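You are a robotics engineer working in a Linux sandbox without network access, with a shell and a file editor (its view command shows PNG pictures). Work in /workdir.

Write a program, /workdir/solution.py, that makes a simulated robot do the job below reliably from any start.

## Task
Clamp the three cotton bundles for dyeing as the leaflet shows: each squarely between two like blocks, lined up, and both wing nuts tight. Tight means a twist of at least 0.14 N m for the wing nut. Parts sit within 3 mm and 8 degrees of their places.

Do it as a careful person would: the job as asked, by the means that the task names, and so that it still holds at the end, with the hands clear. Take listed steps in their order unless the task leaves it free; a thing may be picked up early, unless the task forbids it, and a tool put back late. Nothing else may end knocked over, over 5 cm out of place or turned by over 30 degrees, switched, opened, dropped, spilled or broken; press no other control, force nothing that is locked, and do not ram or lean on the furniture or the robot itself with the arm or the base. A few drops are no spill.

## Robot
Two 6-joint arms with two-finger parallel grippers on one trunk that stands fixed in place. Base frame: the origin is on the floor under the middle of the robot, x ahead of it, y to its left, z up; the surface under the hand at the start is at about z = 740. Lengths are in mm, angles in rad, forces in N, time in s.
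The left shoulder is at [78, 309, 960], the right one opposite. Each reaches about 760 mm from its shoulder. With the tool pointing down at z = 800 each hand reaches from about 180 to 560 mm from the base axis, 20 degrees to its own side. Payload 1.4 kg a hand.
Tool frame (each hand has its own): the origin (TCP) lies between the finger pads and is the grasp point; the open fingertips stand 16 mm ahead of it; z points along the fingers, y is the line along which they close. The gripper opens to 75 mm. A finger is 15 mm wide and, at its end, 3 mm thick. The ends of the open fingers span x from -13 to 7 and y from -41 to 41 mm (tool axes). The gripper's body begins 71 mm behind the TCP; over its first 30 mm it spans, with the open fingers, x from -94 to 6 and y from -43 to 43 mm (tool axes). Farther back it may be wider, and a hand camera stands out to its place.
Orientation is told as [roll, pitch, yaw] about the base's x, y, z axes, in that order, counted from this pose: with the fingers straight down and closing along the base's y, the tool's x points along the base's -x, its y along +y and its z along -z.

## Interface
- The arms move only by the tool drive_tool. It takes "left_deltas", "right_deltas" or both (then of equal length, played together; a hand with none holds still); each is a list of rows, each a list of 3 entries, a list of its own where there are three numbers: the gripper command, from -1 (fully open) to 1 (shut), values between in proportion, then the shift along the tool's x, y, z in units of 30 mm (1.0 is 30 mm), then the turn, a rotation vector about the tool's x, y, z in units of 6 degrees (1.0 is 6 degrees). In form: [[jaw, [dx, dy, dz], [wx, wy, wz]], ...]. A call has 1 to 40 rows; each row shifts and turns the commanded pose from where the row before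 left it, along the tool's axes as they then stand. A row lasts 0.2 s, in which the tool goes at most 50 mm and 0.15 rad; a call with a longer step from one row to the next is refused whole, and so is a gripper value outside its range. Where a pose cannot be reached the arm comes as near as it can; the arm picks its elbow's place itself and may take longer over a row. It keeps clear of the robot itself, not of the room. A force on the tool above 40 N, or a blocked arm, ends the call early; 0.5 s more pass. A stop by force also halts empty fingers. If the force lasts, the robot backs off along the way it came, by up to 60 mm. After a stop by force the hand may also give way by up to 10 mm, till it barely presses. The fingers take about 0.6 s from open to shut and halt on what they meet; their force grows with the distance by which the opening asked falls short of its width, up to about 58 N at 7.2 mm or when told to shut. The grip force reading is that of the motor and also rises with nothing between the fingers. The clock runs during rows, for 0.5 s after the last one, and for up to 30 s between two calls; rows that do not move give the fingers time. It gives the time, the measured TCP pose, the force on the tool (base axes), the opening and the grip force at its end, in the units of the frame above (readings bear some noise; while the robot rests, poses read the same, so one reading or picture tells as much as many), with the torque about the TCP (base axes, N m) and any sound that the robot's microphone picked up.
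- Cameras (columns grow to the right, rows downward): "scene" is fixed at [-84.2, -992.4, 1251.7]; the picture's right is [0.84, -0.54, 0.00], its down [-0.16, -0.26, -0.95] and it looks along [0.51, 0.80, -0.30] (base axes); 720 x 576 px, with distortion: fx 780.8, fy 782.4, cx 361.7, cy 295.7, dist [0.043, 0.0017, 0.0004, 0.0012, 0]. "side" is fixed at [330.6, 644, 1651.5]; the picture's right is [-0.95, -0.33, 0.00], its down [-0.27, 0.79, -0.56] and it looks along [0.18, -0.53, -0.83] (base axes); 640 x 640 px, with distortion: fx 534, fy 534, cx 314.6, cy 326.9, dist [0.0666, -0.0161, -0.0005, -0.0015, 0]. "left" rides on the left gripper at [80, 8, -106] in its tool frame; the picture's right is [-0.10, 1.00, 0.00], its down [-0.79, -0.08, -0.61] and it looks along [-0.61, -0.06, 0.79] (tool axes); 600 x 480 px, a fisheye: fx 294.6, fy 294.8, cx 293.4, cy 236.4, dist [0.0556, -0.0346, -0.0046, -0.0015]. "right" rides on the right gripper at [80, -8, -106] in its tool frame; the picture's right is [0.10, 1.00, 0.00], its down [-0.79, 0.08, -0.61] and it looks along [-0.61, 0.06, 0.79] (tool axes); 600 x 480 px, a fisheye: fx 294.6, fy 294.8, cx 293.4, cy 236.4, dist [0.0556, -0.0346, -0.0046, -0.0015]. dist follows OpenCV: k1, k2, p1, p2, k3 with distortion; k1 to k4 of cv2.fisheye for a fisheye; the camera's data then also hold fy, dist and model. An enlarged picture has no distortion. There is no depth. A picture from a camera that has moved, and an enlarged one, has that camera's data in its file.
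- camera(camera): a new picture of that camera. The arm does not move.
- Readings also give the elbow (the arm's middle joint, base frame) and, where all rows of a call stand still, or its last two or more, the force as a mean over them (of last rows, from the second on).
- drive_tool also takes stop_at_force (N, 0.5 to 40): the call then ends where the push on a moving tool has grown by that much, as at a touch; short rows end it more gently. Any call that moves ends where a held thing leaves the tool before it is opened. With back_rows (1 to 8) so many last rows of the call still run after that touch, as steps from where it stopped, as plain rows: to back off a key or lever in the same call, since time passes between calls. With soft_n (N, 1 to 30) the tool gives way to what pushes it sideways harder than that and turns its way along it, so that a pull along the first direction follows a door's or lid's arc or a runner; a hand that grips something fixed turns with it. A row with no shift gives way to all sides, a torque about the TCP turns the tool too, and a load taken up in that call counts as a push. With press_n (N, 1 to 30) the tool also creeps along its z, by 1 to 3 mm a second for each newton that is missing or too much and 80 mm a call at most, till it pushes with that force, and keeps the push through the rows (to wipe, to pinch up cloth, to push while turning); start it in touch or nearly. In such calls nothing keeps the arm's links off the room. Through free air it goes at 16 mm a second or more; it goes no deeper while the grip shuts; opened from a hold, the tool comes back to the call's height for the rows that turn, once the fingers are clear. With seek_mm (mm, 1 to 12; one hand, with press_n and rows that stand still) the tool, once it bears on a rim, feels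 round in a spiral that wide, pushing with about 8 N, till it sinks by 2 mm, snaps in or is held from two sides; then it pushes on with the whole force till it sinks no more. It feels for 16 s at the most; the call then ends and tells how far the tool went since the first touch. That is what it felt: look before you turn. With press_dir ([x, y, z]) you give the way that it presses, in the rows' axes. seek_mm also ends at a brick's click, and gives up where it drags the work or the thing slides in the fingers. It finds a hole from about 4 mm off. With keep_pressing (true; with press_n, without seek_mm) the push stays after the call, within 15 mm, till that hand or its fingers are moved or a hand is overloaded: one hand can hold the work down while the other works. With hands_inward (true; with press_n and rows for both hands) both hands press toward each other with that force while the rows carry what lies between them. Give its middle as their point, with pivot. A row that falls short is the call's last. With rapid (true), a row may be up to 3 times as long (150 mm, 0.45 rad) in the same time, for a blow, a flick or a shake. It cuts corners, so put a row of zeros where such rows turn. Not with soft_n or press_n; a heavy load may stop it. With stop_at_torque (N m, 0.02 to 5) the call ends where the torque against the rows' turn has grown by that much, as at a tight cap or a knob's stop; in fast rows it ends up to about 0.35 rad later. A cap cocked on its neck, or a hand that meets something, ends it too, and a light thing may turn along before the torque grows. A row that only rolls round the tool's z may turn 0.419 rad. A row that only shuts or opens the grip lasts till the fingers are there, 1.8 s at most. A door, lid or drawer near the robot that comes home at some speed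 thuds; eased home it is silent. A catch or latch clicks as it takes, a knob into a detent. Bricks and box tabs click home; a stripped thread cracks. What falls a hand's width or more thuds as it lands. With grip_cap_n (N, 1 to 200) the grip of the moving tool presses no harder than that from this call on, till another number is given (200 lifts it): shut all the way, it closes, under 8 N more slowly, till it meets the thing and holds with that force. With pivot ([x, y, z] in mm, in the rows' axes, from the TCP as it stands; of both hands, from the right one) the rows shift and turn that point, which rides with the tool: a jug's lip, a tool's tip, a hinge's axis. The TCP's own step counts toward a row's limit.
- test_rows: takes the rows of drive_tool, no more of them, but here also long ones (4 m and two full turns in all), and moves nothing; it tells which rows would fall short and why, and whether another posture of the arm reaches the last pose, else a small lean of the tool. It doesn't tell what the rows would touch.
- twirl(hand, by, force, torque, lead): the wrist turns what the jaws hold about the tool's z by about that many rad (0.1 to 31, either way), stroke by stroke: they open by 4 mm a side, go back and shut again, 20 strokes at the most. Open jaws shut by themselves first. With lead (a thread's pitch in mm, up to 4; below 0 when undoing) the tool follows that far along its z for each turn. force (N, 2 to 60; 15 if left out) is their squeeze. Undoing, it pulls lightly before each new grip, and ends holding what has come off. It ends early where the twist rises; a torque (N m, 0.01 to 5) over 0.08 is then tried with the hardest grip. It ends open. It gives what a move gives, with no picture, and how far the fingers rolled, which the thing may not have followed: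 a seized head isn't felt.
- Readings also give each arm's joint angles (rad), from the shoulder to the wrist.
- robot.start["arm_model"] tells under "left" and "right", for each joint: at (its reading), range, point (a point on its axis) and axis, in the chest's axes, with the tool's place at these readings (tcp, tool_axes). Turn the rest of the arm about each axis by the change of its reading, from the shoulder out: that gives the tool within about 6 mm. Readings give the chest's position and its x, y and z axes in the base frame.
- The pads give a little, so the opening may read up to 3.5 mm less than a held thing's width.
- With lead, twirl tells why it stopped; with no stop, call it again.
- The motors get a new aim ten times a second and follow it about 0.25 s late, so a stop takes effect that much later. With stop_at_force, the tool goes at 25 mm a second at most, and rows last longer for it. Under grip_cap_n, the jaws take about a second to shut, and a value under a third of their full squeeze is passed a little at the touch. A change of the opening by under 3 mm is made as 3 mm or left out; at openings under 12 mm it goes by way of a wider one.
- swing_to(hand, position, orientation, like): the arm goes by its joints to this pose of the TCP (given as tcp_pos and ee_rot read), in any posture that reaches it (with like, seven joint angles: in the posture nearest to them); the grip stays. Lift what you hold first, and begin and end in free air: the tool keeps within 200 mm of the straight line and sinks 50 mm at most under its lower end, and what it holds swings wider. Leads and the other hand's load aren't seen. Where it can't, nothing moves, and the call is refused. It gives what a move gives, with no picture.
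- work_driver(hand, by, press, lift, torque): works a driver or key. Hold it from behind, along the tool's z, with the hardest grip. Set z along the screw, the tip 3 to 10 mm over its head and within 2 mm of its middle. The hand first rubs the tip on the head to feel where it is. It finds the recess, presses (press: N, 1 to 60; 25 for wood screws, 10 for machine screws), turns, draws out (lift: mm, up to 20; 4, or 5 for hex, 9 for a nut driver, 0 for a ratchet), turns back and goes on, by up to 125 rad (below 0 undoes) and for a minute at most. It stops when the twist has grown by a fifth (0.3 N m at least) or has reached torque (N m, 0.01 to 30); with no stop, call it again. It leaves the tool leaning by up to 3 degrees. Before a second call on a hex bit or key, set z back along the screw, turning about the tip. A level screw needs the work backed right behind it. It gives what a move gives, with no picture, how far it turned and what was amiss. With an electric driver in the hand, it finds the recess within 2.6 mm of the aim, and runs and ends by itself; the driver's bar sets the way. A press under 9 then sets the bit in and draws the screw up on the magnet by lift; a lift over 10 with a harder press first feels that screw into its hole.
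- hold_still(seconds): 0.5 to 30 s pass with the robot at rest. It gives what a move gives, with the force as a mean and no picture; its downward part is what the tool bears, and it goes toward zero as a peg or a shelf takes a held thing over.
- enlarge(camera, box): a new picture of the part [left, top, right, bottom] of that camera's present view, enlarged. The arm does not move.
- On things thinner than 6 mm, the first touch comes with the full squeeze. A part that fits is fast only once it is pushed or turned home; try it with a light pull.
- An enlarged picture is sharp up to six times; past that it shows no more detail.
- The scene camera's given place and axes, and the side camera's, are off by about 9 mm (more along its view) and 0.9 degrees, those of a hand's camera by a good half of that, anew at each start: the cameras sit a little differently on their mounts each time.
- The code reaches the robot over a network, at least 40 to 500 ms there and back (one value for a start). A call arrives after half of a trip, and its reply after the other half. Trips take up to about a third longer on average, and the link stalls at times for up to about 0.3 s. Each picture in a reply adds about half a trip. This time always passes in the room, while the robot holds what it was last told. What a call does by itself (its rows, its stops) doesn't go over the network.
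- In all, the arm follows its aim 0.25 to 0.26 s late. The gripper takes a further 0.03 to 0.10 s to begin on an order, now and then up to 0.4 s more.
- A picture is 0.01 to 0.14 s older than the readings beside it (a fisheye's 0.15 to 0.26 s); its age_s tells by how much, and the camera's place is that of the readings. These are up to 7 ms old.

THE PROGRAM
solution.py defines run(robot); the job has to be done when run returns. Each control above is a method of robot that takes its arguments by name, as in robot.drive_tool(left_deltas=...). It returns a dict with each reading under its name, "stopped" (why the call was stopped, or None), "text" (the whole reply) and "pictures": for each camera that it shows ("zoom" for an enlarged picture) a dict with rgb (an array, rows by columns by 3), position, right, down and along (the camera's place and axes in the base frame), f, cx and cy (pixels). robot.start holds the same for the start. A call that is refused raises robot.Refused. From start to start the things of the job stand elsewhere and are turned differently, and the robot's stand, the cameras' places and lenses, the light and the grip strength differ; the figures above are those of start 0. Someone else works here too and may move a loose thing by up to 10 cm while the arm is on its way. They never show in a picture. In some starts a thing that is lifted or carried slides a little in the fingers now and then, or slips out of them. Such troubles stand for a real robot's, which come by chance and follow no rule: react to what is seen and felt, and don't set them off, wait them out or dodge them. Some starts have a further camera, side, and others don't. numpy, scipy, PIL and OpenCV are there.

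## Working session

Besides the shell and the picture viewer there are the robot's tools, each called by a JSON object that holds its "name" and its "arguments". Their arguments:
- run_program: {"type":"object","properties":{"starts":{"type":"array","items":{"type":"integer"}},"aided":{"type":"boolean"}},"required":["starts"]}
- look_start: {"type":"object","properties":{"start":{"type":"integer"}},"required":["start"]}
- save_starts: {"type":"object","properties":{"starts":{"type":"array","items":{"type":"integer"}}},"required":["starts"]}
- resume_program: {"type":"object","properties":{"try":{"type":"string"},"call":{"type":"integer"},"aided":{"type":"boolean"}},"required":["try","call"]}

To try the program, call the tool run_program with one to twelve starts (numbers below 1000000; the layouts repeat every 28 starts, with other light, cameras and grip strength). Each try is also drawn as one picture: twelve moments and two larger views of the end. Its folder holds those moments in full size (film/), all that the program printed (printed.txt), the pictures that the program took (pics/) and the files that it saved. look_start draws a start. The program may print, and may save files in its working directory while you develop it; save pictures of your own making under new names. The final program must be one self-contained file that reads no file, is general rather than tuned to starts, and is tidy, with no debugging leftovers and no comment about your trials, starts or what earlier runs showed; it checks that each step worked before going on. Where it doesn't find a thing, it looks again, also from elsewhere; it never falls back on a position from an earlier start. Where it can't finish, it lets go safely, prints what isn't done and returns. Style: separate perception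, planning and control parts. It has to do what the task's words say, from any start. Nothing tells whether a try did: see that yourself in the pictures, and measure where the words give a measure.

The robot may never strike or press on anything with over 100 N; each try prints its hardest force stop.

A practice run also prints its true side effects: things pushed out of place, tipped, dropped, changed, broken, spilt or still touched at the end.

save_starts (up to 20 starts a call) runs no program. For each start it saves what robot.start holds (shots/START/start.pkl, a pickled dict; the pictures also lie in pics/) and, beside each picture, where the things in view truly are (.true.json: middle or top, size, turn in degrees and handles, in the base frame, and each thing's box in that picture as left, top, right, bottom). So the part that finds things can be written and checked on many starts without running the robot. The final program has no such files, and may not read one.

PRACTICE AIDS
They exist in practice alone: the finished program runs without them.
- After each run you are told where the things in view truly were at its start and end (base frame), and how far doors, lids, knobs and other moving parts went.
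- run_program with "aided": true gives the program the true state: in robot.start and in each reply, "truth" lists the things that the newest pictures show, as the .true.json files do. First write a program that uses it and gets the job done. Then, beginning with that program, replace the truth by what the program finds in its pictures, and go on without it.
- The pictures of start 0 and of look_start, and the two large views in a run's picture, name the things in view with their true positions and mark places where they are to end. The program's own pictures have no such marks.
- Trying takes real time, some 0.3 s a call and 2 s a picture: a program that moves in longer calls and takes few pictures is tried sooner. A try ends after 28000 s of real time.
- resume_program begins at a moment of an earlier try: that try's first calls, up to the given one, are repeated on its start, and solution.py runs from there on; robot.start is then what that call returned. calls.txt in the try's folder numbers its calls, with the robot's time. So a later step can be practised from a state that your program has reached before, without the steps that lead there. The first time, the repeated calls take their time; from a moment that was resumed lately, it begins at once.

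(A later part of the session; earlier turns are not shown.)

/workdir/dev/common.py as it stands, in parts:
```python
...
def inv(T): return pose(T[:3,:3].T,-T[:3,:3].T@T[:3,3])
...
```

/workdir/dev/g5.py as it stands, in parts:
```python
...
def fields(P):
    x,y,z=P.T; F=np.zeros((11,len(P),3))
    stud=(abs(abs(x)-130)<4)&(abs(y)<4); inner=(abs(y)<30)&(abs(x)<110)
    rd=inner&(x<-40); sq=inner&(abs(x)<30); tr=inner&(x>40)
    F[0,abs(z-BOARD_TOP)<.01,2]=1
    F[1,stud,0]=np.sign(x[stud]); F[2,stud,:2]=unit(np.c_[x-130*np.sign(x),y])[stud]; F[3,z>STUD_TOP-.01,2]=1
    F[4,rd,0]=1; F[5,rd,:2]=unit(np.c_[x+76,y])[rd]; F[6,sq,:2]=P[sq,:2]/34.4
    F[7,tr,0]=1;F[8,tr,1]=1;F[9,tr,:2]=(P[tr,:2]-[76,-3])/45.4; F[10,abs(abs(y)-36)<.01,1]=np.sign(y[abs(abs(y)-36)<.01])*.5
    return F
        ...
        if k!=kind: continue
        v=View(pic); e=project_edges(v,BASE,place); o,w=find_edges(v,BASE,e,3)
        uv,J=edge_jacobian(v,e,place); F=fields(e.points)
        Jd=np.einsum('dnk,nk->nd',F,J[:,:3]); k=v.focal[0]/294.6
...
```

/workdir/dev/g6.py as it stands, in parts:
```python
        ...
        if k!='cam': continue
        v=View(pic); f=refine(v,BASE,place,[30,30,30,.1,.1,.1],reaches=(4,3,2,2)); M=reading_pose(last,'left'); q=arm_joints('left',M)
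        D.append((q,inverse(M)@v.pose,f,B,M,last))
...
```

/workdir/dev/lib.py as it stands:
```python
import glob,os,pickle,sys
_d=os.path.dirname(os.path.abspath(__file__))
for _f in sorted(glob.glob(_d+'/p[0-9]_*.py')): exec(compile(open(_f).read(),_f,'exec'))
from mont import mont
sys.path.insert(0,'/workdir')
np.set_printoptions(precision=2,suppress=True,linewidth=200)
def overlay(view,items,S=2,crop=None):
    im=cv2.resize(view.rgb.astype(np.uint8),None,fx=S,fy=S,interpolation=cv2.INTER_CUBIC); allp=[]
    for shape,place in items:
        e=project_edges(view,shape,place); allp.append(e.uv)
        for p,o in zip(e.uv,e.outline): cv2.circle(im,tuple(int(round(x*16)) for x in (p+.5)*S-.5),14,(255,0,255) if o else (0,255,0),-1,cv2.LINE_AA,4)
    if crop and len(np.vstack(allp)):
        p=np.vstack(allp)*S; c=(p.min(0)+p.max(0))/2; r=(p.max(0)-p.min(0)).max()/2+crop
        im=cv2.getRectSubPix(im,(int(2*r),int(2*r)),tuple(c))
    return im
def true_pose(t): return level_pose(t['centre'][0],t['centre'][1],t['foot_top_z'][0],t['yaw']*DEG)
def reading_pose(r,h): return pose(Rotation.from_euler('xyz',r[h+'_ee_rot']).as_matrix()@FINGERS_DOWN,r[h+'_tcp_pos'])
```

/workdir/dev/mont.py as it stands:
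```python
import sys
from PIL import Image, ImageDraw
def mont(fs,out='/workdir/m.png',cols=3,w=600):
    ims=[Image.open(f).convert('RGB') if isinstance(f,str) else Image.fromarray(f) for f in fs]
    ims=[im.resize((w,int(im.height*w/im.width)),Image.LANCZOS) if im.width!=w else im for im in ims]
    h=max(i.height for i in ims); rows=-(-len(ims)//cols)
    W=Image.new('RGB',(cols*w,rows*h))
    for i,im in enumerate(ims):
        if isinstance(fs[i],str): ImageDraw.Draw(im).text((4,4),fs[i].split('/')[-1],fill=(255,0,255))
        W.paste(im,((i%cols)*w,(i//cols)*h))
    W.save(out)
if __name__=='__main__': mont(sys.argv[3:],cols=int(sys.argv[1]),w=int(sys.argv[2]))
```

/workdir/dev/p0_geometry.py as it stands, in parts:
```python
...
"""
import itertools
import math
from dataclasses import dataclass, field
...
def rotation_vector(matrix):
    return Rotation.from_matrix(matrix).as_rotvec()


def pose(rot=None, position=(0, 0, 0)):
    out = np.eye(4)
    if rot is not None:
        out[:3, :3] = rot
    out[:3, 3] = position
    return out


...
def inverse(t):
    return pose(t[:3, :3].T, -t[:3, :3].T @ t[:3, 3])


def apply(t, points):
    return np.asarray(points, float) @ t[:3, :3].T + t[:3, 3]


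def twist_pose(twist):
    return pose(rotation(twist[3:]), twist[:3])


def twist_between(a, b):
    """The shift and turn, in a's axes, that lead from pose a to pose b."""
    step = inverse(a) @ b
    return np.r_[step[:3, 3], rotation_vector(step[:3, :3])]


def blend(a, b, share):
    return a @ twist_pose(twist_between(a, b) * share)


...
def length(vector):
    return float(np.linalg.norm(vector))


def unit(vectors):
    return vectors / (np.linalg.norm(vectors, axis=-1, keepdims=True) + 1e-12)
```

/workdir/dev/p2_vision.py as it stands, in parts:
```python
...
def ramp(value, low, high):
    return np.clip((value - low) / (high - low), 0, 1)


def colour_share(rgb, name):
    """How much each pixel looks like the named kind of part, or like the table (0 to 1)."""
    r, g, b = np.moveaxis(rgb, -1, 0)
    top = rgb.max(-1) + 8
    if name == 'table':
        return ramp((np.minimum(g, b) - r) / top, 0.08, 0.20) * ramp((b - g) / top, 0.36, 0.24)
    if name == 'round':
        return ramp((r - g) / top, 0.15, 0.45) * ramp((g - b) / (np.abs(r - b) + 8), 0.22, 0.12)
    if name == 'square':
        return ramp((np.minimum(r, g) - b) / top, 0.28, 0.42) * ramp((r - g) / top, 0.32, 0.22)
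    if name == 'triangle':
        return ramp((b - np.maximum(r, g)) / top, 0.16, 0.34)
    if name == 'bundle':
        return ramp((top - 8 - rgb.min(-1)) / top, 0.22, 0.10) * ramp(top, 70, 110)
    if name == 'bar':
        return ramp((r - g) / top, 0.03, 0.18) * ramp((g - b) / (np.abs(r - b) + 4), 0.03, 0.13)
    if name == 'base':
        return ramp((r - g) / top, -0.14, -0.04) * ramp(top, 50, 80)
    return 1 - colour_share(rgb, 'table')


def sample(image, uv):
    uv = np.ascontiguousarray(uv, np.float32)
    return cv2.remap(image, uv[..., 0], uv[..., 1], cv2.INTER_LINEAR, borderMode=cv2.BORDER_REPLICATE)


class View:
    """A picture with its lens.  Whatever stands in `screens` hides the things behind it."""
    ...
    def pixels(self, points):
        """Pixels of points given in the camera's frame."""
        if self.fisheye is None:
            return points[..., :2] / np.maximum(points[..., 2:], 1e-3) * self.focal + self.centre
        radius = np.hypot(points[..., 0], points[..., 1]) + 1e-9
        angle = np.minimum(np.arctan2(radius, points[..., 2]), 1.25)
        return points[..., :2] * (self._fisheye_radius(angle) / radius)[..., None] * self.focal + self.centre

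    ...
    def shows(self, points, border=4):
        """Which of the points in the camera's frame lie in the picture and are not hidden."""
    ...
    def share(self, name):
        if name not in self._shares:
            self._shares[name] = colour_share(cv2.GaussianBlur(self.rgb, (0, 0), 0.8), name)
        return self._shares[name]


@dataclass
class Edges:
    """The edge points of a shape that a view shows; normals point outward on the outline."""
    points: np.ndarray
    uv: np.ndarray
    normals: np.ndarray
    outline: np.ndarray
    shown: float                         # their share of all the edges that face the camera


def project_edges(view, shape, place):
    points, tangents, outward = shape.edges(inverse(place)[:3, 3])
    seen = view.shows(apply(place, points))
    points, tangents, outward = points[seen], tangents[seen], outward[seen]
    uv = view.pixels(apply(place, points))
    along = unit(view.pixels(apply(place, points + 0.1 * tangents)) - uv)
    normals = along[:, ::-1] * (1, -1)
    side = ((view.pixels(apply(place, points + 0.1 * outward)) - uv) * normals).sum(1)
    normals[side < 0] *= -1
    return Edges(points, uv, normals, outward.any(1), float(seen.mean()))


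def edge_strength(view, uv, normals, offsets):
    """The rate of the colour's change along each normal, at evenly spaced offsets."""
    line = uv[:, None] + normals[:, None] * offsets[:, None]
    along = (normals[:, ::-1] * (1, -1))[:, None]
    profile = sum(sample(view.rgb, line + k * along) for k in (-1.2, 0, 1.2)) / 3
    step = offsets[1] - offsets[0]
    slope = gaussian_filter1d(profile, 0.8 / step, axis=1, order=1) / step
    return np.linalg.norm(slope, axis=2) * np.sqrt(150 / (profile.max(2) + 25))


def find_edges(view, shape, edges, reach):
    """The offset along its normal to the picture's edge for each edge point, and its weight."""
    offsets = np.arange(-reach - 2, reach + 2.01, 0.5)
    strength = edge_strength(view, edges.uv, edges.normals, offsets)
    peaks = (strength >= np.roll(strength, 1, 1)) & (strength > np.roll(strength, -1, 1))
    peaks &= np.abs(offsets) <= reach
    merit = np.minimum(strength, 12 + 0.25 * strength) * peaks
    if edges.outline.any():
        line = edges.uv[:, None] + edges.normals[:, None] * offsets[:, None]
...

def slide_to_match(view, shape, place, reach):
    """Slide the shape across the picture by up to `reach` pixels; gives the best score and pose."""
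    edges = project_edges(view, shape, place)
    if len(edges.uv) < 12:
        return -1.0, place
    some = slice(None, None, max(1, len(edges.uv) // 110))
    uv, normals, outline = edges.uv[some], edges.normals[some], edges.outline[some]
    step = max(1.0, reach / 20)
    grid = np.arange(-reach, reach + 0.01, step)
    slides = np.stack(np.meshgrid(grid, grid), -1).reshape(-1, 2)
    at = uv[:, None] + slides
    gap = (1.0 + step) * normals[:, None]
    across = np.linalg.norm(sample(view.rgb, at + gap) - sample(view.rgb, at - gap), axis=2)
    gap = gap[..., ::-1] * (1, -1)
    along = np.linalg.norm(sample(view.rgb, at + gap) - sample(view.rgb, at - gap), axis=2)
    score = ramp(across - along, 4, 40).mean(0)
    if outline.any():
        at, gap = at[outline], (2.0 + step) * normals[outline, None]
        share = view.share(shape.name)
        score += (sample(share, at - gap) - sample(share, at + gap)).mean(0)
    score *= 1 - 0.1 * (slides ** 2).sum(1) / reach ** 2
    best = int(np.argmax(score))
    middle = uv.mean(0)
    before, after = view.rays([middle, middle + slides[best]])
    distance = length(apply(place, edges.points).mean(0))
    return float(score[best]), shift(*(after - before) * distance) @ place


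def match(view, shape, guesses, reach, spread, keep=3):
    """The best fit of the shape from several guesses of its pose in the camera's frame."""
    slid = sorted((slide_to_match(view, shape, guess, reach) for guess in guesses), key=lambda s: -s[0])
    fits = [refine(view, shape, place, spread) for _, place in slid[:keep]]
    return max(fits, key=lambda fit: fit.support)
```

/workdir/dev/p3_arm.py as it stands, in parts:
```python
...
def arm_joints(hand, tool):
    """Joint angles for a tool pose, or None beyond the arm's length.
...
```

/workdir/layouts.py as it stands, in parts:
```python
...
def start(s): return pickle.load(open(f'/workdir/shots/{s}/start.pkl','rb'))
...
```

View /workdir/m.png

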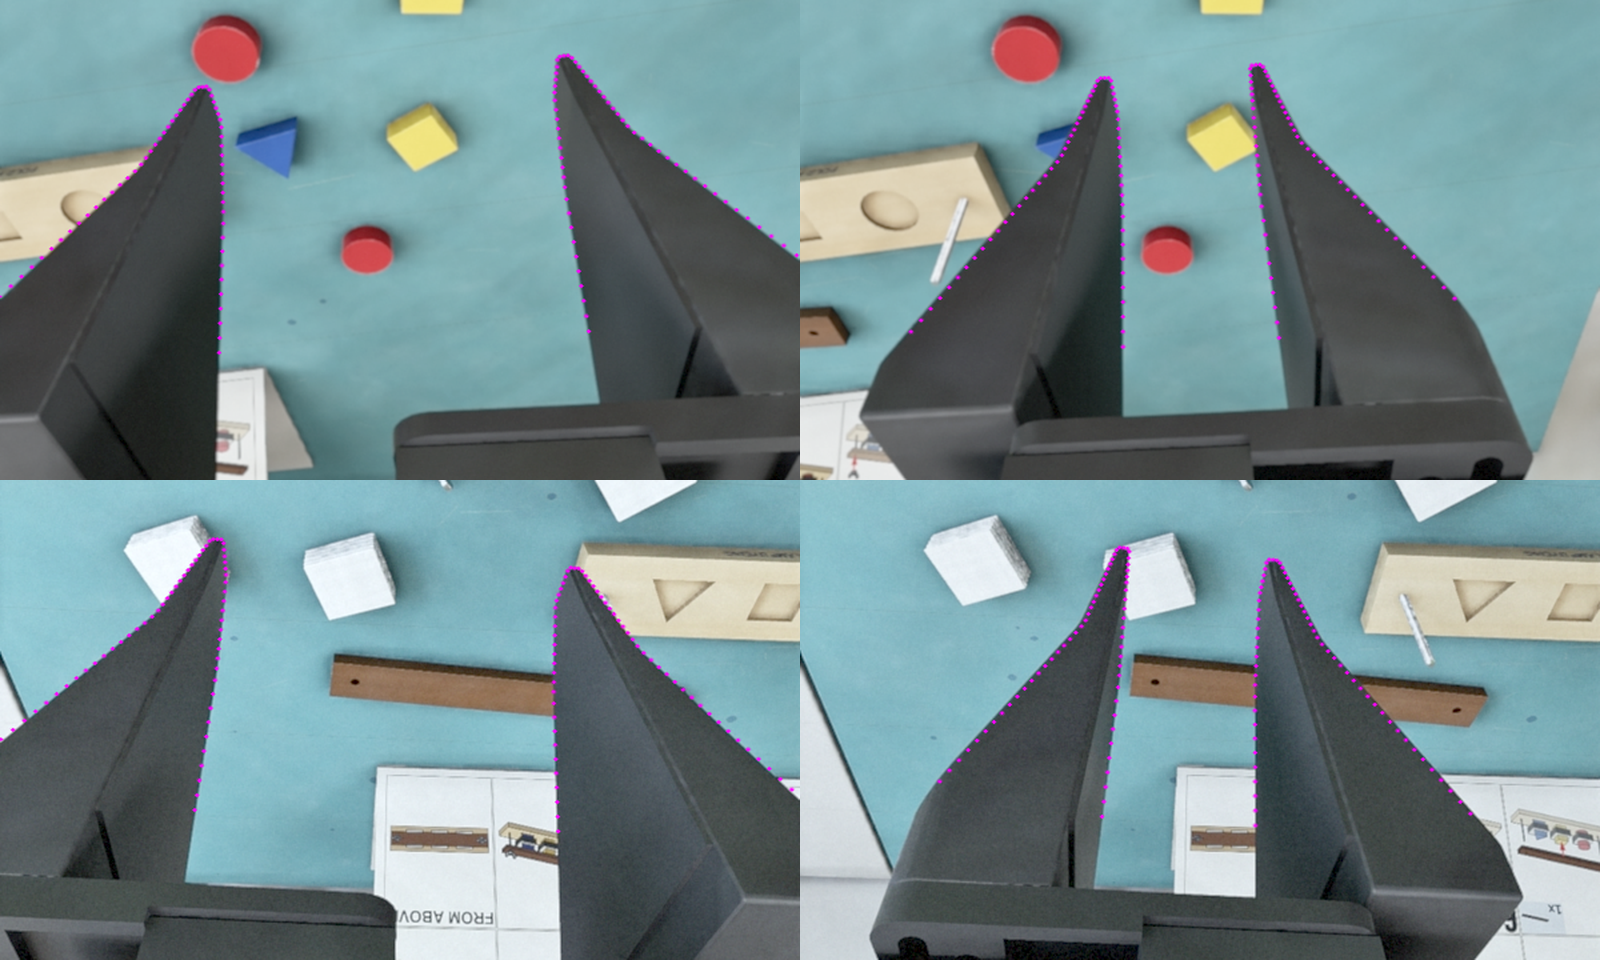

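```bash
cd /workdir/dev && cat > p1_shapes.py <<'E'


# ======================================================================================
# Shapes
# ======================================================================================

class Solid:
    """A convex body with sample points along its edges."""

    def __init__(self, vertices, spacing=2.5):
        self.vertices = np.asarray(vertices, float)
        hull = ConvexHull(self.vertices)
        self.planes = np.unique(hull.equations.round(5), axis=0)
        points, tangents, normals = [], [], []
        for face, (corners, neighbours) in enumerate(zip(hull.simplices, hull.neighbors)):
            for k, other in enumerate(neighbours):
                pair = hull.equations[[face, other], :3]
                if other < face or pair[0] @ pair[1] > 0.99999:
                    continue
                a, b = self.vertices[np.delete(corners, k)]
                count = max(1, round(length(b - a) / spacing))
                points += [a + (b - a) * (i + 0.5) / count for i in range(count)]
                tangents += [unit(b - a)] * count
                normals += [pair] * count
        self.points, self.tangents, self.normals = map(np.array, (points, tangents, normals))
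        self.sharp = (self.normals[:, 0] * self.normals[:, 1]).sum(1) < 0.75

    def distance(self, points):
        """About how far the points lie outside; negative inside."""
        return (points @ self.planes[:, :3].T + self.planes[:, 3]).max(-1)

    def hides(self, eye, points, margin):
        """Which of the lines of sight from the eye to the points pass through the body."""
        at_eye = self.planes[:, :3] @ eye + self.planes[:, 3] - margin
        slope = (points - eye) @ self.planes[:, :3].T
        cross = -at_eye / np.where(np.abs(slope) < 1e-9, 1e-9, slope)
        enter = np.where(slope < 0, cross, 0).max(1)
        leave = np.where(slope >= 0, cross, 1).min(1)
        return enter < np.minimum(leave, 1)


def polygon(corners, radius, centre=(0, 0), phase=0.0):
    angles = phase + np.arange(corners) * 2 * math.pi / corners
    return np.c_[np.cos(angles), np.sin(angles)] * radius + centre


def circle(radius, centre=(0, 0), corners=32):
    return polygon(corners, radius * (1 + 4 / corners ** 2), centre)


def rectangle(x, y, centre=(0, 0)):
    return np.array([(x, y), (-x, y), (-x, -y), (x, -y)]) / 2 + centre


def triangle(side, centre=(0, 0)):
    return polygon(3, side / math.sqrt(3), centre, math.pi / 2)


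def loft(lower, bottom, upper, top, spacing=2.5):
    return Solid([(*corner, bottom) for corner in lower] + [(*corner, top) for corner in upper], spacing)


def prism(outline, bottom, top, spacing=2.5):
    return loft(outline, bottom, outline, top, spacing)


def rim(outline, z, spacing=2.5):
    """Rows of point and tangent along the rim of a recess in an upper face."""
    solid = prism(outline, z - 5, z, spacing)
    return np.c_[solid.points, solid.tangents][solid.points[:, 2] > z - 1e-6]


@dataclass(eq=False)
class Shape:
    """A kind of thing.  A part's origin is the middle of its underside."""
    name: str
    solids: list
    symmetry: float = 2 * math.pi        # the least turn about z that leaves it alike
    rims: list = field(default_factory=list)
    rods: list = field(default_factory=list)        # upright steel: x, y, bottom, top, radius
    coloured: int = 1                    # so many of the solids have the thing's own colour

    def __post_init__(self):
        self.bodies = self.solids + [prism(circle(r, (x, y), 8), bottom, top) for x, y, bottom, top, r in self.rods]
        self.corners = np.vstack([body.vertices for body in self.bodies])
        self.points = np.vstack([body.points for body in self.bodies])
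        self.height = float(self.corners[:, 2].max())
        self.radius = float(np.linalg.norm(self.corners[:, :2], axis=1).max())

    def edges(self, eye):
        """Rows for the edges seen from the eye: point, tangent, way out of the outline, rod's radius."""
        rows = [np.c_[points, np.zeros((len(points), 4))] for points in self.rims]
        for index, solid in enumerate(self.solids):
            facing = np.einsum('nk,nfk->nf', unit(eye - solid.points), solid.normals)
            outline = (facing > 0).sum(1) == 1
            outward = solid.normals.sum(1) * outline[:, None] * (index < self.coloured)
            seen = outline | (solid.sharp & (facing.min(1) > 0.08))
            rows.append(np.c_[solid.points, solid.tangents, outward, np.zeros(len(seen))][seen])
        rows = np.vstack(rows)
        if len(self.bodies) > 1:
            rows = rows[~self.hides(eye, rows[:, :3])]
        rods = [(x, y, z, 0, 0, 1, 0, 0, 0, r) for x, y, bottom, top, r in self.rods
                for z in np.arange(bottom + 5, top - 3, 2.0)]
        return np.vstack([rows, np.reshape(rods, (-1, 10))])

    def hides(self, eye, points, margin=-0.2):
        return np.any([body.hides(eye, points, margin) for body in self.bodies], axis=0)

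    def distance(self, points):
        return np.min([body.distance(points) for body in self.bodies], axis=0)


BOARD_TOP, POCKET_FLOOR, STUD_TOP = 16.0, 12.0, 87.5
STUDS = (-130.0, 130.0)
POCKETS = {'round': (-76.0, 0.0), 'square': (0.0, 0.0), 'triangle': (76.0, -4.0)}
WING = [(5.5, 2.5), (12.0, 5.0), (18.0, 13.0), (18.0, 17.0), (15.5, 20.0), (11.5, 19.5), (5.5, 10.0)]

BASE = Shape(
    'base',
    [prism(rectangle(300, 72), 0, BOARD_TOP, 4)]
    + [loft(circle(2.9, (x, 0), 12), STUD_TOP - 2, circle(1.9, (x, 0), 12), STUD_TOP) for x in STUDS],
    rims=[rim(circle(19.6, POCKETS['round']), BOARD_TOP),
          rim(rectangle(34.4, 34.4, POCKETS['square']), BOARD_TOP, 3),
          rim(triangle(45.6, POCKETS['triangle']), BOARD_TOP, 3)],
    rods=[(x, 0, BOARD_TOP, STUD_TOP - 2, 2.9) for x in STUDS])
BLOCKS = [Shape('round', [prism(circle(19), 0, 16)], math.pi / 12),
          Shape('square', [prism(rectangle(33, 33), 0, 16)], math.pi / 2),
          Shape('triangle', [prism(triangle(43.3), 0, 16)], 2 * math.pi / 3)]
BUNDLE = Shape('bundle', [prism(rectangle(52, 52), 0, 20, 3)], math.pi / 2)
BAR = Shape('bar', [prism(rectangle(300, 40), 0, 12, 3)], math.pi,
            [rim(circle(3.7, (x, 0), 20), 12) for x in STUDS])
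NUT = Shape(
    'nut',
    [prism(circle(9.5), 0, 2.0), prism(circle(6.3, corners=24), 2.0, 10.0, 1.6)]
    + [Solid([(side * x, y, z) for x, z in WING for y in (-1.6, 1.6)], 1.6) for side in (-1, 1)],
    math.pi, [rim(circle(3.0, corners=24), 10.0)], coloured=0)

# Cuts through a finger in the tool's frame: z, back x, front x, thickness.
FINGER = [(16.0, -6.5, 6.5, 2.5), (-12.8, -31.8, 7.8, 6.3), (-51.0, -65.0, 9.0, 21.3)]


@functools.lru_cache(maxsize=None)
def finger_shape(opening):
    """Both fingers in the tool's frame."""
    solids = [Solid([(x, side * (opening / 2 + y), z) for z, back, front, thickness in cuts
                     for x in (back, front) for y in (0, thickness)])
              for side in (-1, 1) for cuts in zip(FINGER, FINGER[1:])]
    return Shape('finger', solids, coloured=len(solids))


PALM = Shape('palm', [loft(rectangle(107, 130, (-42.5, 0)), -58, rectangle(107, 130, (-42.5, 0)), -102, 12)])
E
python3 - <<'E'
import re
s=open('/workdir/dev/p0_geometry.py').read()
s=s.replace("import itertools\n","import functools\nimport itertools\n")
s=s.replace('''def blend(''','''def adjoint(t):
    """The matrix that takes a twist in the axes of pose t to the axes in which t is given."""
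    out = np.zeros((6, 6))
    out[:3, :3] = out[3:, 3:] = t[:3, :3]
    out[:3, 3:] = np.cross(t[:3, 3], t[:3, :3].T).T
    return out


def blend(''')
open('/workdir/dev/p0_geometry.py','w').write(s)
s=open('/workdir/dev/p2_vision.py').read()
a=s.index('@dataclass\nclass Edges'); b=s.index('def slide_to_match')
s=s[:a]+'''@dataclass
class Edges:
    """The edge points of a shape that a view shows; normals point outward on the outline."""
    points: np.ndarray
    uv: np.ndarray
    normals: np.ndarray
    outline: np.ndarray
    half_widths: np.ndarray              # in pixels, where a point is the middle of a rod
    shown: float                         # their share of all the edges that face the camera


def project_edges(view, shape, place):
    rows = shape.edges(inverse(place)[:3, 3])
    seen = view.shows(apply(place, rows[:, :3]))
    points, tangents, outward, radii = np.split(rows[seen], (3, 6, 9), axis=1)
    in_camera = apply(place, points)
    uv = view.pixels(in_camera)
    along = unit(view.pixels(apply(place, points + 0.1 * tangents)) - uv)
    normals = along[:, ::-1] * (1, -1)
    side = ((view.pixels(apply(place, points + 0.1 * outward)) - uv) * normals).sum(1)
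    normals[side < 0] *= -1
    sideways = unit(np.cross(in_camera, tangents @ place[:3, :3].T))
    half_widths = np.abs(((view.pixels(in_camera + radii * sideways) - uv) * normals).sum(1))
    return Edges(points, uv, normals, outward.any(1), half_widths, float(seen.mean()))


def colour_slope(view, uv, normals, offsets):
    """The colour along each normal at evenly spaced offsets, and its rate of change."""
    line = uv[:, None] + normals[:, None] * offsets[:, None]
    along = (normals[:, ::-1] * (1, -1))[:, None]
    profile = sum(sample(view.rgb, line + k * along) for k in (-1.2, 0, 1.2)) / 3
    step = offsets[1] - offsets[0]
    return profile, gaussian_filter1d(profile, 0.8 / step, axis=1, order=1) / step


def edge_strength(view, uv, normals, offsets):
    profile, slope = colour_slope(view, uv, normals, offsets)
    return np.linalg.norm(slope, axis=2) * np.sqrt(150 / (profile.max(2) + 25))


def rod_strength(view, uv, normals, half_widths, offsets):
    """How well a grey strip of the given width on a coloured ground fits at each offset."""
    def colour_at(across):
        line = uv[:, None] + normals[:, None] * (offsets + across[:, None])[..., None]
        along = (normals[:, ::-1] * (1, -1))[:, None]
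        rgb = sum(sample(view.rgb, line + k * along) for k in (-1.5, 0, 1.5)) / 3
        return (rgb - rgb.mean(2, keepdims=True)) / (rgb.mean(2, keepdims=True) + 60)

    gap = 0.8 + 0.15 * half_widths
    steps = []
    for side in (-1, 1):
        inner, outer = (np.linalg.norm(colour_at(side * (0.93 * half_widths + k * gap)), axis=2) for k in (-1, 1))
        steps.append(np.maximum(outer - inner, 0))
    return gaussian_filter1d(150 * np.sqrt(steps[0] * steps[1]), 1.5, axis=1)


def find_edges(view, shape, edges, reach):
    """The offset along its normal to the picture's edge for each edge point, and its weight."""
    offsets = np.arange(-reach - 2, reach + 2.01, 0.5)
    strength = edge_strength(view, edges.uv, edges.normals, offsets)
    rods = edges.half_widths > 0
    if rods.any():
        strength[rods] = rod_strength(view, edges.uv[rods], edges.normals[rods], edges.half_widths[rods], offsets)
    peaks = (strength >= np.roll(strength, 1, 1)) & (strength > np.roll(strength, -1, 1))
    peaks &= np.abs(offsets) <= reach
    merit = np.minimum(strength, 12 + 0.25 * strength) * peaks
    if edges.outline.any():
        line = edges.uv[:, None] + edges.normals[:, None] * offsets[:, None]
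        inner, outer = (sample(view.share(shape.name), line + k * edges.normals[:, None]) for k in (-2.5, 2.5))
        merit *= np.where(edges.outline[:, None], 0.3 + np.clip(inner - outer, -0.25, 0.7), 1)
    best = np.argmax(merit * np.exp(-(offsets / reach) ** 2), axis=1).clip(1, len(offsets) - 2)
    rows = np.arange(len(best))
    a, b, c = (strength[rows, best + k] for k in (-1, 0, 1))
    fine = np.clip(0.5 * (a - c) / np.minimum(a - 2 * b + c, -1e-6), -1, 1)
    return offsets[best] + 0.5 * fine, ramp(merit[rows, best], 1.5, 8)


@dataclass
class Fit:
    """A shape's pose in a camera's frame, and what the picture says of a small twist from there."""
    place: np.ndarray
    support: float                       # the share of its edge points that lie on an edge
    shown: float
    information: np.ndarray
    pull: np.ndarray                     # the information times the twist that the picture asks for


def edge_jacobian(view, edges, place):
    """The edge points' pixels, and how they move with a twist and with a swelling of the outline."""
    uv = view.pixels(apply(place, edges.points))
    slopes = np.stack([((view.pixels(apply(place, edges.points + 0.05 * axis)) - uv) * edges.normals).sum(1)
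                       for axis in np.eye(3)], 1) / 0.05
    return uv, np.c_[slopes, np.cross(edges.points, slopes), edges.outline]


def refine(view, shape, place, doubt, anchor=None, reaches=(6, 4, 2.5, 2)):
    """Fit the shape's edges to the picture's; `doubt` is the covariance about `anchor`, in its axes."""
    anchor = place if anchor is None else anchor
    prior = np.linalg.inv(doubt)
    for reach in reaches:
        edges = project_edges(view, shape, place)
        if len(edges.uv) < 12:
            return Fit(place, 0.0, edges.shown, np.zeros((6, 6)), np.zeros(6))
        grain = 0.3 + 0.08 * view.focal[0] / length(apply(place, edges.points).mean(0))
        offsets, weights = find_edges(view, shape, edges, reach)
        targets = edges.uv + offsets[:, None] * edges.normals
        swelling = 0.0
        for scale in (0.6 * reach, 0.35 * reach, 0.3 * reach):
            uv, jacobian = edge_jacobian(view, edges, place)
            misses = ((targets - uv) * edges.normals).sum(1)
            trust = weights / (1 + ((misses - swelling * edges.outline) / max(scale, grain)) ** 2)
            weighted = jacobian * trust[:, None] / (4 * grain ** 2)
            full, pull = weighted.T @ jacobian, weighted.T @ misses
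            stiffness = full[6, 6] + 1 / grain ** 2
            information = full[:6, :6] - np.outer(full[6, :6], full[6, :6]) / stiffness
            reduced = pull[:6] - full[6, :6] * pull[6] / stiffness
            step = np.linalg.solve(information + prior, reduced + prior @ twist_between(place, anchor))
            swelling = (pull[6] - full[6, :6] @ step) / stiffness
            place = place @ twist_pose(step)
    close = np.exp(-(misses / (0.5 + 2 * grain)) ** 2)
    return Fit(place, float(np.mean(weights * close)), edges.shown, information, reduced - information @ step)


'''+s[b:]
s=s.replace("    some = slice(None, None, max(1, len(edges.uv) // 110))\n","    some = np.flatnonzero(edges.half_widths == 0)[::max(1, len(edges.uv) // 110)]\n")
s=s.replace("    if name == 'base':","    if name == 'finger':\n        return ramp(top, 75, 45)\n    if name == 'base':")
s=s.replace("def match(view, shape, guesses, reach, spread, keep=3)","def match(view, shape, guesses, reach, doubt, keep=3)").replace("refine(view, shape, place, spread) for","refine(view, shape, place, doubt) for")
open('/workdir/dev/p2_vision.py','w').write(s)
E
cat > g4.py <<'E'
from lib import *
out=pickle.load(open('cal.pkl','rb'))
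SP=np.diag(np.square([30,30,30,.1,.1,.1]))
for s in out:
    res=[]
    for k,pic,place,sup,B,last in out[s]:
        v=View(pic); cam=inverse(reading_pose(last,'left'))@v.pose
        v.screens=[(finger_shape(75),inverse(cam),5),(PALM,inverse(cam),3)]
        f=refine(v,BASE,place,SP,reaches=(8,6,4,3,2,2))
        res.append((k,pic,f.place,f.support,B,last))
    print(s,np.array([r[3] for r in res])); out[s]=res
pickle.dump(out,open('cal.pkl','wb'))
E
sed -i 's/uv,J=edge_jacobian(v,e,place); F=fields(e.points)/uv,J=edge_jacobian(v,e,place); J=J[:,:6]; F=fields(e.points)/; s/F\[3,z>STUD_TOP-.01,2\]=1/F[3,z>STUD_TOP-2.01,2]=1/; s/\[76,-3\]/[76,-4]/' g5.py
sed -i 's/v=View(pic); e=project_edges/v=View(pic); cam=inverse(reading_pose(last,"left"))@v.pose; v.screens=[(finger_shape(75),inverse(cam),5),(PALM,inverse(cam),3)]; e=project_edges/' g5.py
sed -i 's/f=refine(v,BASE,place,\[30,30,30,.1,.1,.1\],reaches=(4,3,2,2));/f=Fit(place,0,0,0,0);/' g6.py
export OMP_NUM_THREADS=1 OPENBLAS_NUM_THREADS=1; python3 g4.py && python3 g5.py && python3 g6.py
```

```text
0 [0.87 0.91 0.86 0.89 0.76 0.75 0.81 0.87 0.83 0.91 0.9  0.8  0.7  0.85 0.83 0.78 0.69 0.76 0.67 0.75 0.56 0.76 0.7  0.88 0.84 0.86 0.69 0.78 0.74 0.78 0.71 0.75 0.76 0.77 0.77 0.68 0.74 0.74 0.74
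 0.72 0.69 0.79]
7 [0.89 0.95 0.95 0.88 0.9  0.84 0.87 0.94 0.9  0.86 0.9  0.96 0.94 0.94 0.89 0.92 0.89 0.87 0.9  0.9  0.91 0.9  0.82 0.9  0.91 0.94 0.93 0.93 0.92 0.89 0.91 0.9  0.9  0.9  0.91 0.9  0.91 0.9  0.91
 0.91 0.91 0.9 ]
22 [0.94 0.94 0.81 0.92 0.8  0.92 0.93 0.84 0.92 0.91 0.9  0.94 0.93 0.94 0.93 0.92 0.86 0.89 0.92 0.96 0.88 0.87 0.77 0.92 0.91 0.93 0.78 0.94 0.85 0.93 0.91 0.91 0.9  0.91 0.92 0.91 0.9  0.9  0.91
 0.89 0.9  0.88]
7 zoom top=-1.06 studx=-0.31 studr=0.11 studtop=-1.13 roundx=0.25 roundr=-0.13 sq=0.07 trix=-0.19 triy=0.06 tris=-0.05 width=0.48 f=0.18 cx=0.05 cy=-1.32 med 0.11
7 cam top=-1.26 studx=-0.25 studr=-0.03 studtop=-0.91 roundx=0.25 roundr=-0.07 sq=0.24 trix=-0.22 triy=0.05 tris=0.17 width=0.59 f=0.65 cx=1.43 cy=2.68 med 0.12
22 zoom top=-1.35 studx=-0.22 studr=0.09 studtop=-1.51 roundx=0.25 roundr=-0.12 sq=0.11 trix=-0.24 triy=0.09 tris=-0.08 width=0.52 f=0.37 cx=-0.19 cy=-1.00 med 0.1
22 cam top=-2.53 studx=-0.45 studr=-0.05 studtop=-2.07 roundx=0.21 roundr=-0.06 sq=0.30 trix=-0.21 triy=0.03 tris=0.37 width=0.58 f=0.48 cx=0.99 cy=1.94 med 0.12
0 zoom top=-2.06 studx=-0.54 studr=0.11 studtop=-2.48 roundx=0.50 roundr=-0.26 sq=-0.06 trix=-0.17 triy=0.07 tris=-0.33 width=0.64 f=-0.10 cx=-1.40 cy=-1.88 med 0.13
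0 cam top=-2.94 studx=-0.46 studr=-0.09 studtop=-2.73 roundx=0.55 roundr=-0.14 sq=0.22 trix=-0.31 triy=0.03 tris=-0.02 width=0.81 f=0.29 cx=-0.96 cy=1.46 med 0.16
[-0.19  0.56  1.26  0.99  0.03  0.06] [0.187, 0.56, 0.0, 1.503, 0.752, 1.597, 0.061] 5.684341886080802e-14 [[  -0.1    -0.79   -0.61   79.32]
 [   1.     -0.08   -0.06    8.77]
 [   0.     -0.61    0.79 -106.81]
 [   0.      0.      0.      1.  ]]
22 off deg [ 1.55  3.3  -1.9   1.73 -1.74  8.94] comp [ 0.   -1.11  0.83 -0.82  3.82  0.  ] mount [  5.78   1.71 -15.11] [ 0.37 -0.37 -0.05]
rms [1.33 0.75 0.49 0.26 0.16 0.15]
0 [-10.68  32.08  72.39  56.79   1.47   3.5 ] dq [-0.02  0.58 -0.98  0.7  -0.06 -0.28] tcp [ 1.32 -0.31  0.07]
1 [-16.35  33.94  64.53  65.63  -2.23  -8.19] dq [-0.05  0.35 -0.44  0.27  0.22 -0.23] tcp [ 0.68  0.25 -0.68]
2 [-6.3  41.31 53.57 79.86  6.22 48.82] dq [-0.23  0.47 -0.64  0.48  0.13 -0.  ] tcp [ 0.08 -1.39 -0.78]
3 [-14.68  45.16  47.01  89.96  -0.02  -4.23] dq [ 0.25  1.3  -1.93  1.13  0.25  0.16] tcp [ 2.6   1.84 -1.14]
4 [ 3.17 48.39 39.37 91.28  0.99 38.71] dq [-0.48  0.21 -0.42  0.2   0.2   0.36] tcp [ 0.78 -3.27  0.02]
5 [ 1.66 28.79 74.4  70.17  4.41 34.68] dq [-0.26  0.61 -0.94  0.71 -0.15  0.09] tcp [ 1.2  -2.18  0.07]
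6 [-6.53 55.52 24.77 98.74  0.05  3.15] dq [-0.11  1.15 -2.33  0.96  0.06 -0.11] tcp [ 2.7  -0.85  0.42]
7 [-3.22 31.18 69.18 79.73 -4.55 82.42] dq [-0.32 -0.26  0.38 -0.21  0.3   0.29] tcp [-0.9  -1.37 -0.18]
8 [-3.28 22.32 79.51 62.32  7.04 24.64] dq [ 0.13  0.58 -0.97  0.69 -0.18 -0.15] tcp [1.45 0.43 0.47]
9 [-5.49 28.11 68.45 75.13  0.33  0.67] dq [ 0.06  0.38 -0.57  0.36 -0.07 -0.14] tcp [0.89 0.24 0.  ]
10 [-10.02  35.    66.7   66.12   9.81  40.13] dq [ 0.16  0.44 -0.71  0.49 -0.03 -0.32] tcp [ 0.97  1.17 -0.1 ]
11 [-12.13  36.14  53.6   86.53 -15.71 -80.19] dq [-0.13  0.07  0.07 -0.04 -0.14  0.13] tcp [-0.58 -1.31 -0.81]
12 [-13.27  45.09  43.74  91.57   2.67 -49.43] dq [ 0.27 -0.51  0.86 -0.64 -0.05 -0.09] tcp [-0.12  1.97 -0.11]
13 [ -9.93  42.06  48.03  86.66  -1.51 -51.41] dq [ 0.19  0.37 -0.6   0.35 -0.14 -0.  ] tcp [ 0.78  0.93 -0.18]
14 [-15.05  24.55  71.26  78.98  -7.67 -73.19] dq [ 0.05  0.38 -0.45  0.44  0.23  0.12] tcp [ 0.14  0.96 -0.41]
15 [  -8.07   29.78   62.84   87.49  -13.02 -106.81] dq [ 0.03  0.15 -0.06  0.02 -0.28  0.08] tcp [-0.05 -0.65 -0.74]
16 [ 0.02 33.98 60.45 82.19 -1.93 16.47] dq [-0.28  1.22 -1.91  1.3   0.05  0.1 ] tcp [ 2.14 -1.79 -0.01]
17 [-15.6   24.24  83.48  69.48 -16.87 -91.11] dq [-0.03 -0.5   1.   -0.76  0.03  0.04] tcp [-1.69  0.31 -1.11]
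18 [-6.26 30.23 72.41 75.2  -2.47 29.09] dq [-0.33  0.79 -1.19  0.92  0.37  0.2 ] tcp [ 1.04 -1.29 -0.17]
19 [ -9.97  41.43  50.21  88.1   -0.42 -22.52] dq [ 0.26  1.17 -1.76  1.12 -0.08 -0.17] tcp [ 1.99  1.44 -0.68]
20 [-1.5  39.77 48.46 83.74 -0.65 16.53] dq [-0.25  0.95 -1.61  1.09 -0.1   0.07] tcp [ 1.24 -2.27  0.12]
21 [-14.78  36.1   64.48  69.4   -6.06 -33.62] dq [ 0.17  0.25 -0.32  0.25  0.15 -0.12] tcp [ 0.66  1.7  -0.39]
22 [-2.48 32.23 78.5  66.52 -2.14 69.26] dq [-0.12 -0.11  0.14 -0.04  0.03  0.09] tcp [-0.51 -0.77  0.11]
23 [-2.59 32.63 77.4  66.92 -2.13 69.37] dq [ 0.01 -0.07 -0.1   0.13  0.04  0.02] tcp [0.17 0.19 0.81]
24 [-2.52 32.11 78.62 66.5  -2.08 69.4 ] dq [-0.1  -0.05 -0.02  0.1   0.02  0.06] tcp [-0.3  -0.62  0.39]
25 [-2.19 32.23 78.41 66.62 -2.15 69.19] dq [-0.17 -0.03 -0.1   0.17  0.02  0.04] tcp [-0.2  -1.11  0.59]
26 [-2.59 32.24 78.13 66.73 -2.07 69.36] dq [ 0.12 -0.   -0.05  0.08  0.04  0.03] tcp [0.1  0.96 0.18]
27 [-2.51 31.91 78.95 66.34 -2.1  71.29] dq [ 0.03  0.01 -0.06  0.09  0.05  0.04] tcp [0.01 0.34 0.14]
28 [-2.35 31.71 79.13 66.34 -2.13 72.91] dq [-0.06  0.04 -0.19  0.24  0.   -0.01] tcp [-0.04 -0.4   0.53]
29 [-2.32 31.79 78.72 66.64 -2.11 71.39] dq [-0.12 -0.13  0.03  0.01  0.07  0.07] tcp [-0.05 -0.68  0.66]
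30 [-2.47 32.05 78.49 66.55 -2.2  69.42] dq [ 0.02 -0.36  0.47 -0.38  0.04  0.06] tcp [-0.36  0.23  0.44]
31 [-2.57 32.25 78.18 66.59 -2.09 67.73] dq [ 0.06 -0.58  0.71 -0.55  0.07  0.07] tcp [-0.55  0.64  0.84]
32 [-2.45 30.9  75.63 70.7  -2.14 67.62] dq [ 0.   -0.39  0.6  -0.47  0.06  0.1 ] tcp [-0.67  0.17  0.01]
33 [-2.55 32.47 77.63 67.13 -2.14 67.6 ] dq [ 0.08 -0.42  0.5  -0.4   0.03  0.06] tcp [-0.27  0.63  0.7 ]
7 off deg [-1.07  6.15 -4.15  3.36  2.98 -2.19] comp [ 0.   -2.58  1.05 -0.89  3.99  0.  ] mount [  0.97  -2.06 -11.31] [ 0.13 -0.47  0.03]
rms [1.76 0.87 0.52 0.26 0.13 0.14]
0 off deg [-0.08 -5.58  2.39 -3.21 -0.63 -0.51] comp [ -0.     3.03   1.89   0.71 -11.46  -0.  ] mount [6.16 1.64 3.71] [-0.15  0.54 -0.01]
rms [0.66 0.69 0.68 1.06 0.13 0.16]
```

```bash
cd /workdir/dev && export OMP_NUM_THREADS=1 OPENBLAS_NUM_THREADS=1 && sed -i 's/\[prism(rectangle(300, 72), 0, BOARD_TOP, 4)\]/[prism(rectangle(300, 72), 1, BOARD_TOP, 4)]/' p1_shapes.py && python3 g4.py >/dev/null && cat > g10.py <<'E'
from lib import *
from layouts import start
def mount(v,M,w=75):
    cam=inverse(M)@v.pose; v.screens=[(PALM,inverse(cam),3)]
    A=adjoint(cam); D=A@np.diag(np.square([4,4,4,.008,.008,.008]))@A.T
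    sc,p=slide_to_match(v,finger_shape(w),inverse(cam),18*v.focal[0]/294)
    f=refine(v,finger_shape(w),p,D,inverse(cam),reaches=(8,6,4,3,2,2))
    return inverse(f.place),cam,f
if __name__=='__main__':
  E=[]
  for s in range(32):
    st=start(s)
    for h in('left','right'):
        v=View(st['pictures'][h]); c,cam,f=mount(v,reading_pose(st,h))
        E.append(np.r_[c[:3,3]-cam[:3,3],rotation_vector(c[:3,:3]@cam[:3,:3].T)/DEG,f.support,cam[:3,3]*[1,1 if h=='left' else -1,1]])
  E=np.array(E); print(E.mean(0),E.std(0),E.min(0),E.max(0),sep='\n')
  out=pickle.load(open('cal.pkl','rb'))
  for s in out:
    C=[]
    for k,pic,place,sup,B,last in out[s]:
        if k=='zoom': v=View(pic); c,cam,f=mount(v,reading_pose(last,'left')); C.append(twist_between(cam,c))
    C=np.array(C); print(s,'mount',np.median(C,0),C.std(0)); m=twist_pose(np.median(C,0))
    for k,pic,place,sup,B,last in out[s][:16]:
        if k=='cam':
            M=reading_pose(last,'left'); cam=inverse(M)@View(pic).pose@m; T=B@inverse(place)@inverse(cam)
            print(arm_joints('left',M)/DEG,T[:3,3]-M[:3,3],rotation_vector(T[:3,:3]@M[:3,:3].T)/DEG)
E
python3 g10.py
```

```text
[   0.35   -0.16   -0.58   -0.05   -0.07   -0.03    0.37   79.51    7.79 -106.26]
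[3.27 2.94 2.63 0.45 0.33 0.2  0.09 0.77 0.59 0.98]
[  -6.81   -7.75   -7.67   -1.16   -1.06   -0.55    0.21   75.81    6.58 -107.46]
[  7.11   6.27   7.13   1.2    0.75   0.39   0.54  80.71   9.03 -99.93]
0 mount [ 0.25 -3.78 -2.24  0.01  0.   -0.  ] [0.9  0.29 0.46 0.   0.   0.  ]
[-18.6   32.01  71.83  57.78   0.76   2.64] [ 0.23 -1.71  5.27] [-1.51 -1.6  -1.21]
[-24.32  34.25  63.89  66.49  -2.57  -9.25] [-1.06 -2.8   3.09] [-1.45 -2.23 -1.2 ]
[-14.83  41.45  53.01  79.95   6.16  48.44] [-1.07 -3.69  2.87] [-1.2  -2.58 -1.2 ]
[-23.54  58.06  23.48 100.87   0.06  -4.08] [ 0.54 -1.83 -0.88] [-1.65 -1.78 -0.65]
[-5.47 48.42 39.09 91.4   1.02 38.58] [ 0.06 -1.86  1.84] [-0.86 -2.83 -1.14]
[-8.93 34.47 65.62 73.22  4.96 36.43] [ 0.27 -0.98  3.04] [-1.1  -2.53 -1.04]
[-15.12  56.64  23.16 102.22   0.29   3.2 ] [-0.26 -2.98  0.14] [-1.23 -2.47 -1.03]
[-9.45 36.9  59.29 82.07 -4.33 82.48] [-0.47 -1.24  3.62] [-1.01 -2.65 -1.05]
[-10.29  26.63  72.82  63.45   7.28  25.63] [-0.33 -0.72  4.6 ] [-1.03 -2.5  -1.02]
[-12.55  32.56  60.94  76.42   0.39   1.53] [3.68 0.28 1.65] [-1.74 -1.61 -1.11]
[-15.46  33.03  69.04  63.81   9.73  39.11] [-1.4  -2.55  4.21] [-1.31 -2.42 -1.22]
[-17.25  33.91  56.8   84.41 -15.87 -81.39] [-1.47 -3.42  4.23] [-0.72 -3.53 -1.02]
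7 mount [-3.51 -0.71 -1.29 -0.01 -0.    0.  ] [1.21 1.   0.77 0.01 0.01 0.  ]
[-12.91  32.04  72.15  56.88   1.1    3.21] [ 0.28  4.33 -2.75] [ 4.44  3.14 -1.97]
[-18.81  34.24  64.15  66.16  -2.07  -8.48] [ 2.51  5.96 -2.27] [ 4.78  2.58 -2.13]
[-8.57 41.44 52.92 80.15  6.1  48.67] [-2.63  1.44 -1.32] [ 3.84  3.59 -2.82]
[-17.27  43.42  49.91  88.78   0.26  -3.98] [4.74 5.49 1.88] [ 3.81  2.77 -3.  ]
[ 1.25 48.54 39.51 90.94  0.94 38.22] [-3.65 -1.51 -0.43] [ 2.84  3.8  -3.1 ]
[-0.99 26.86 77.26 69.01  4.68 34.9 ] [-2.54  0.09 -0.08] [ 3.12  4.29 -2.78]
[-9.2  55.72 24.55 94.24  0.38  2.72] [-0.39  2.27 -0.96] [ 3.53  2.61 -2.85]
[-5.68 30.4  70.6  79.25 -4.42 81.6 ] [-3.45  0.18 -3.31] [ 3.44  3.05 -3.18]
[-5.92 20.8  81.81 61.78  7.   24.12] [-1.7   3.28 -1.74] [ 3.8   3.97 -2.05]
[-8.31 26.35 71.21 74.07  0.12  0.  ] [0.27 3.11 0.23] [ 3.73  3.26 -2.66]
[-12.42  35.2   65.97  66.73   9.53  39.15] [-1.38  4.36 -1.5 ] [ 4.29  3.58 -2.26]
[-14.45  34.94  55.74  86.12 -16.04 -81.3 ] [ 3.57  2.14 -2.97] [ 3.52  2.44 -2.77]
22 mount [-0.25 -0.98 -6.3   0.    0.   -0.  ] [1.27 0.34 0.61 0.   0.01 0.  ]
[-10.68  32.08  72.39  56.79   1.47   3.5 ] [-4.41  0.88 -0.14] [-4.12  3.    7.61]
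[-16.35  33.94  64.53  65.63  -2.23  -8.19] [-6.01  3.13 -0.51] [-3.11  3.82  7.91]
[-6.3  41.31 53.57 79.86  6.22 48.82] [ 1.35 -0.83  0.9 ] [-1.94  1.5   8.49]
[-14.68  45.16  47.01  89.96  -0.02  -4.23] [-0.96  3.1   2.07] [-0.65  2.83  9.46]
[ 3.17 48.39 39.37 91.28  0.99 38.71] [ 3.31 -2.4   2.76] [-1.6   1.64  8.83]
[ 1.66 28.79 74.4  70.17  4.41 34.68] [ 3.04 -2.41  2.66] [-2.7   1.69  8.55]
[-6.53 55.52 24.77 98.74  0.05  3.15] [-0.41 -0.22  2.81] [-1.81  1.94  8.73]
[-3.22 31.18 69.18 79.73 -4.55 82.42] [5.16 3.87 3.35] [-0.67  2.91  8.94]
[-3.28 22.32 79.51 62.32  7.04 24.64] [ 0.24 -0.3   1.33] [-4.04  1.54  8.04]
[-5.49 28.11 68.45 75.13  0.33  0.67] [-1.81  0.76  2.49] [-3.01  2.58  8.53]
[-10.02  35.    66.7   66.12   9.81  40.13] [-0.08  0.91  0.25] [-3.08  1.33  8.11]
[-12.13  36.14  53.6   86.53 -15.71 -80.19] [-7.13  8.82 -0.24] [-1.6   5.92  8.37]
```

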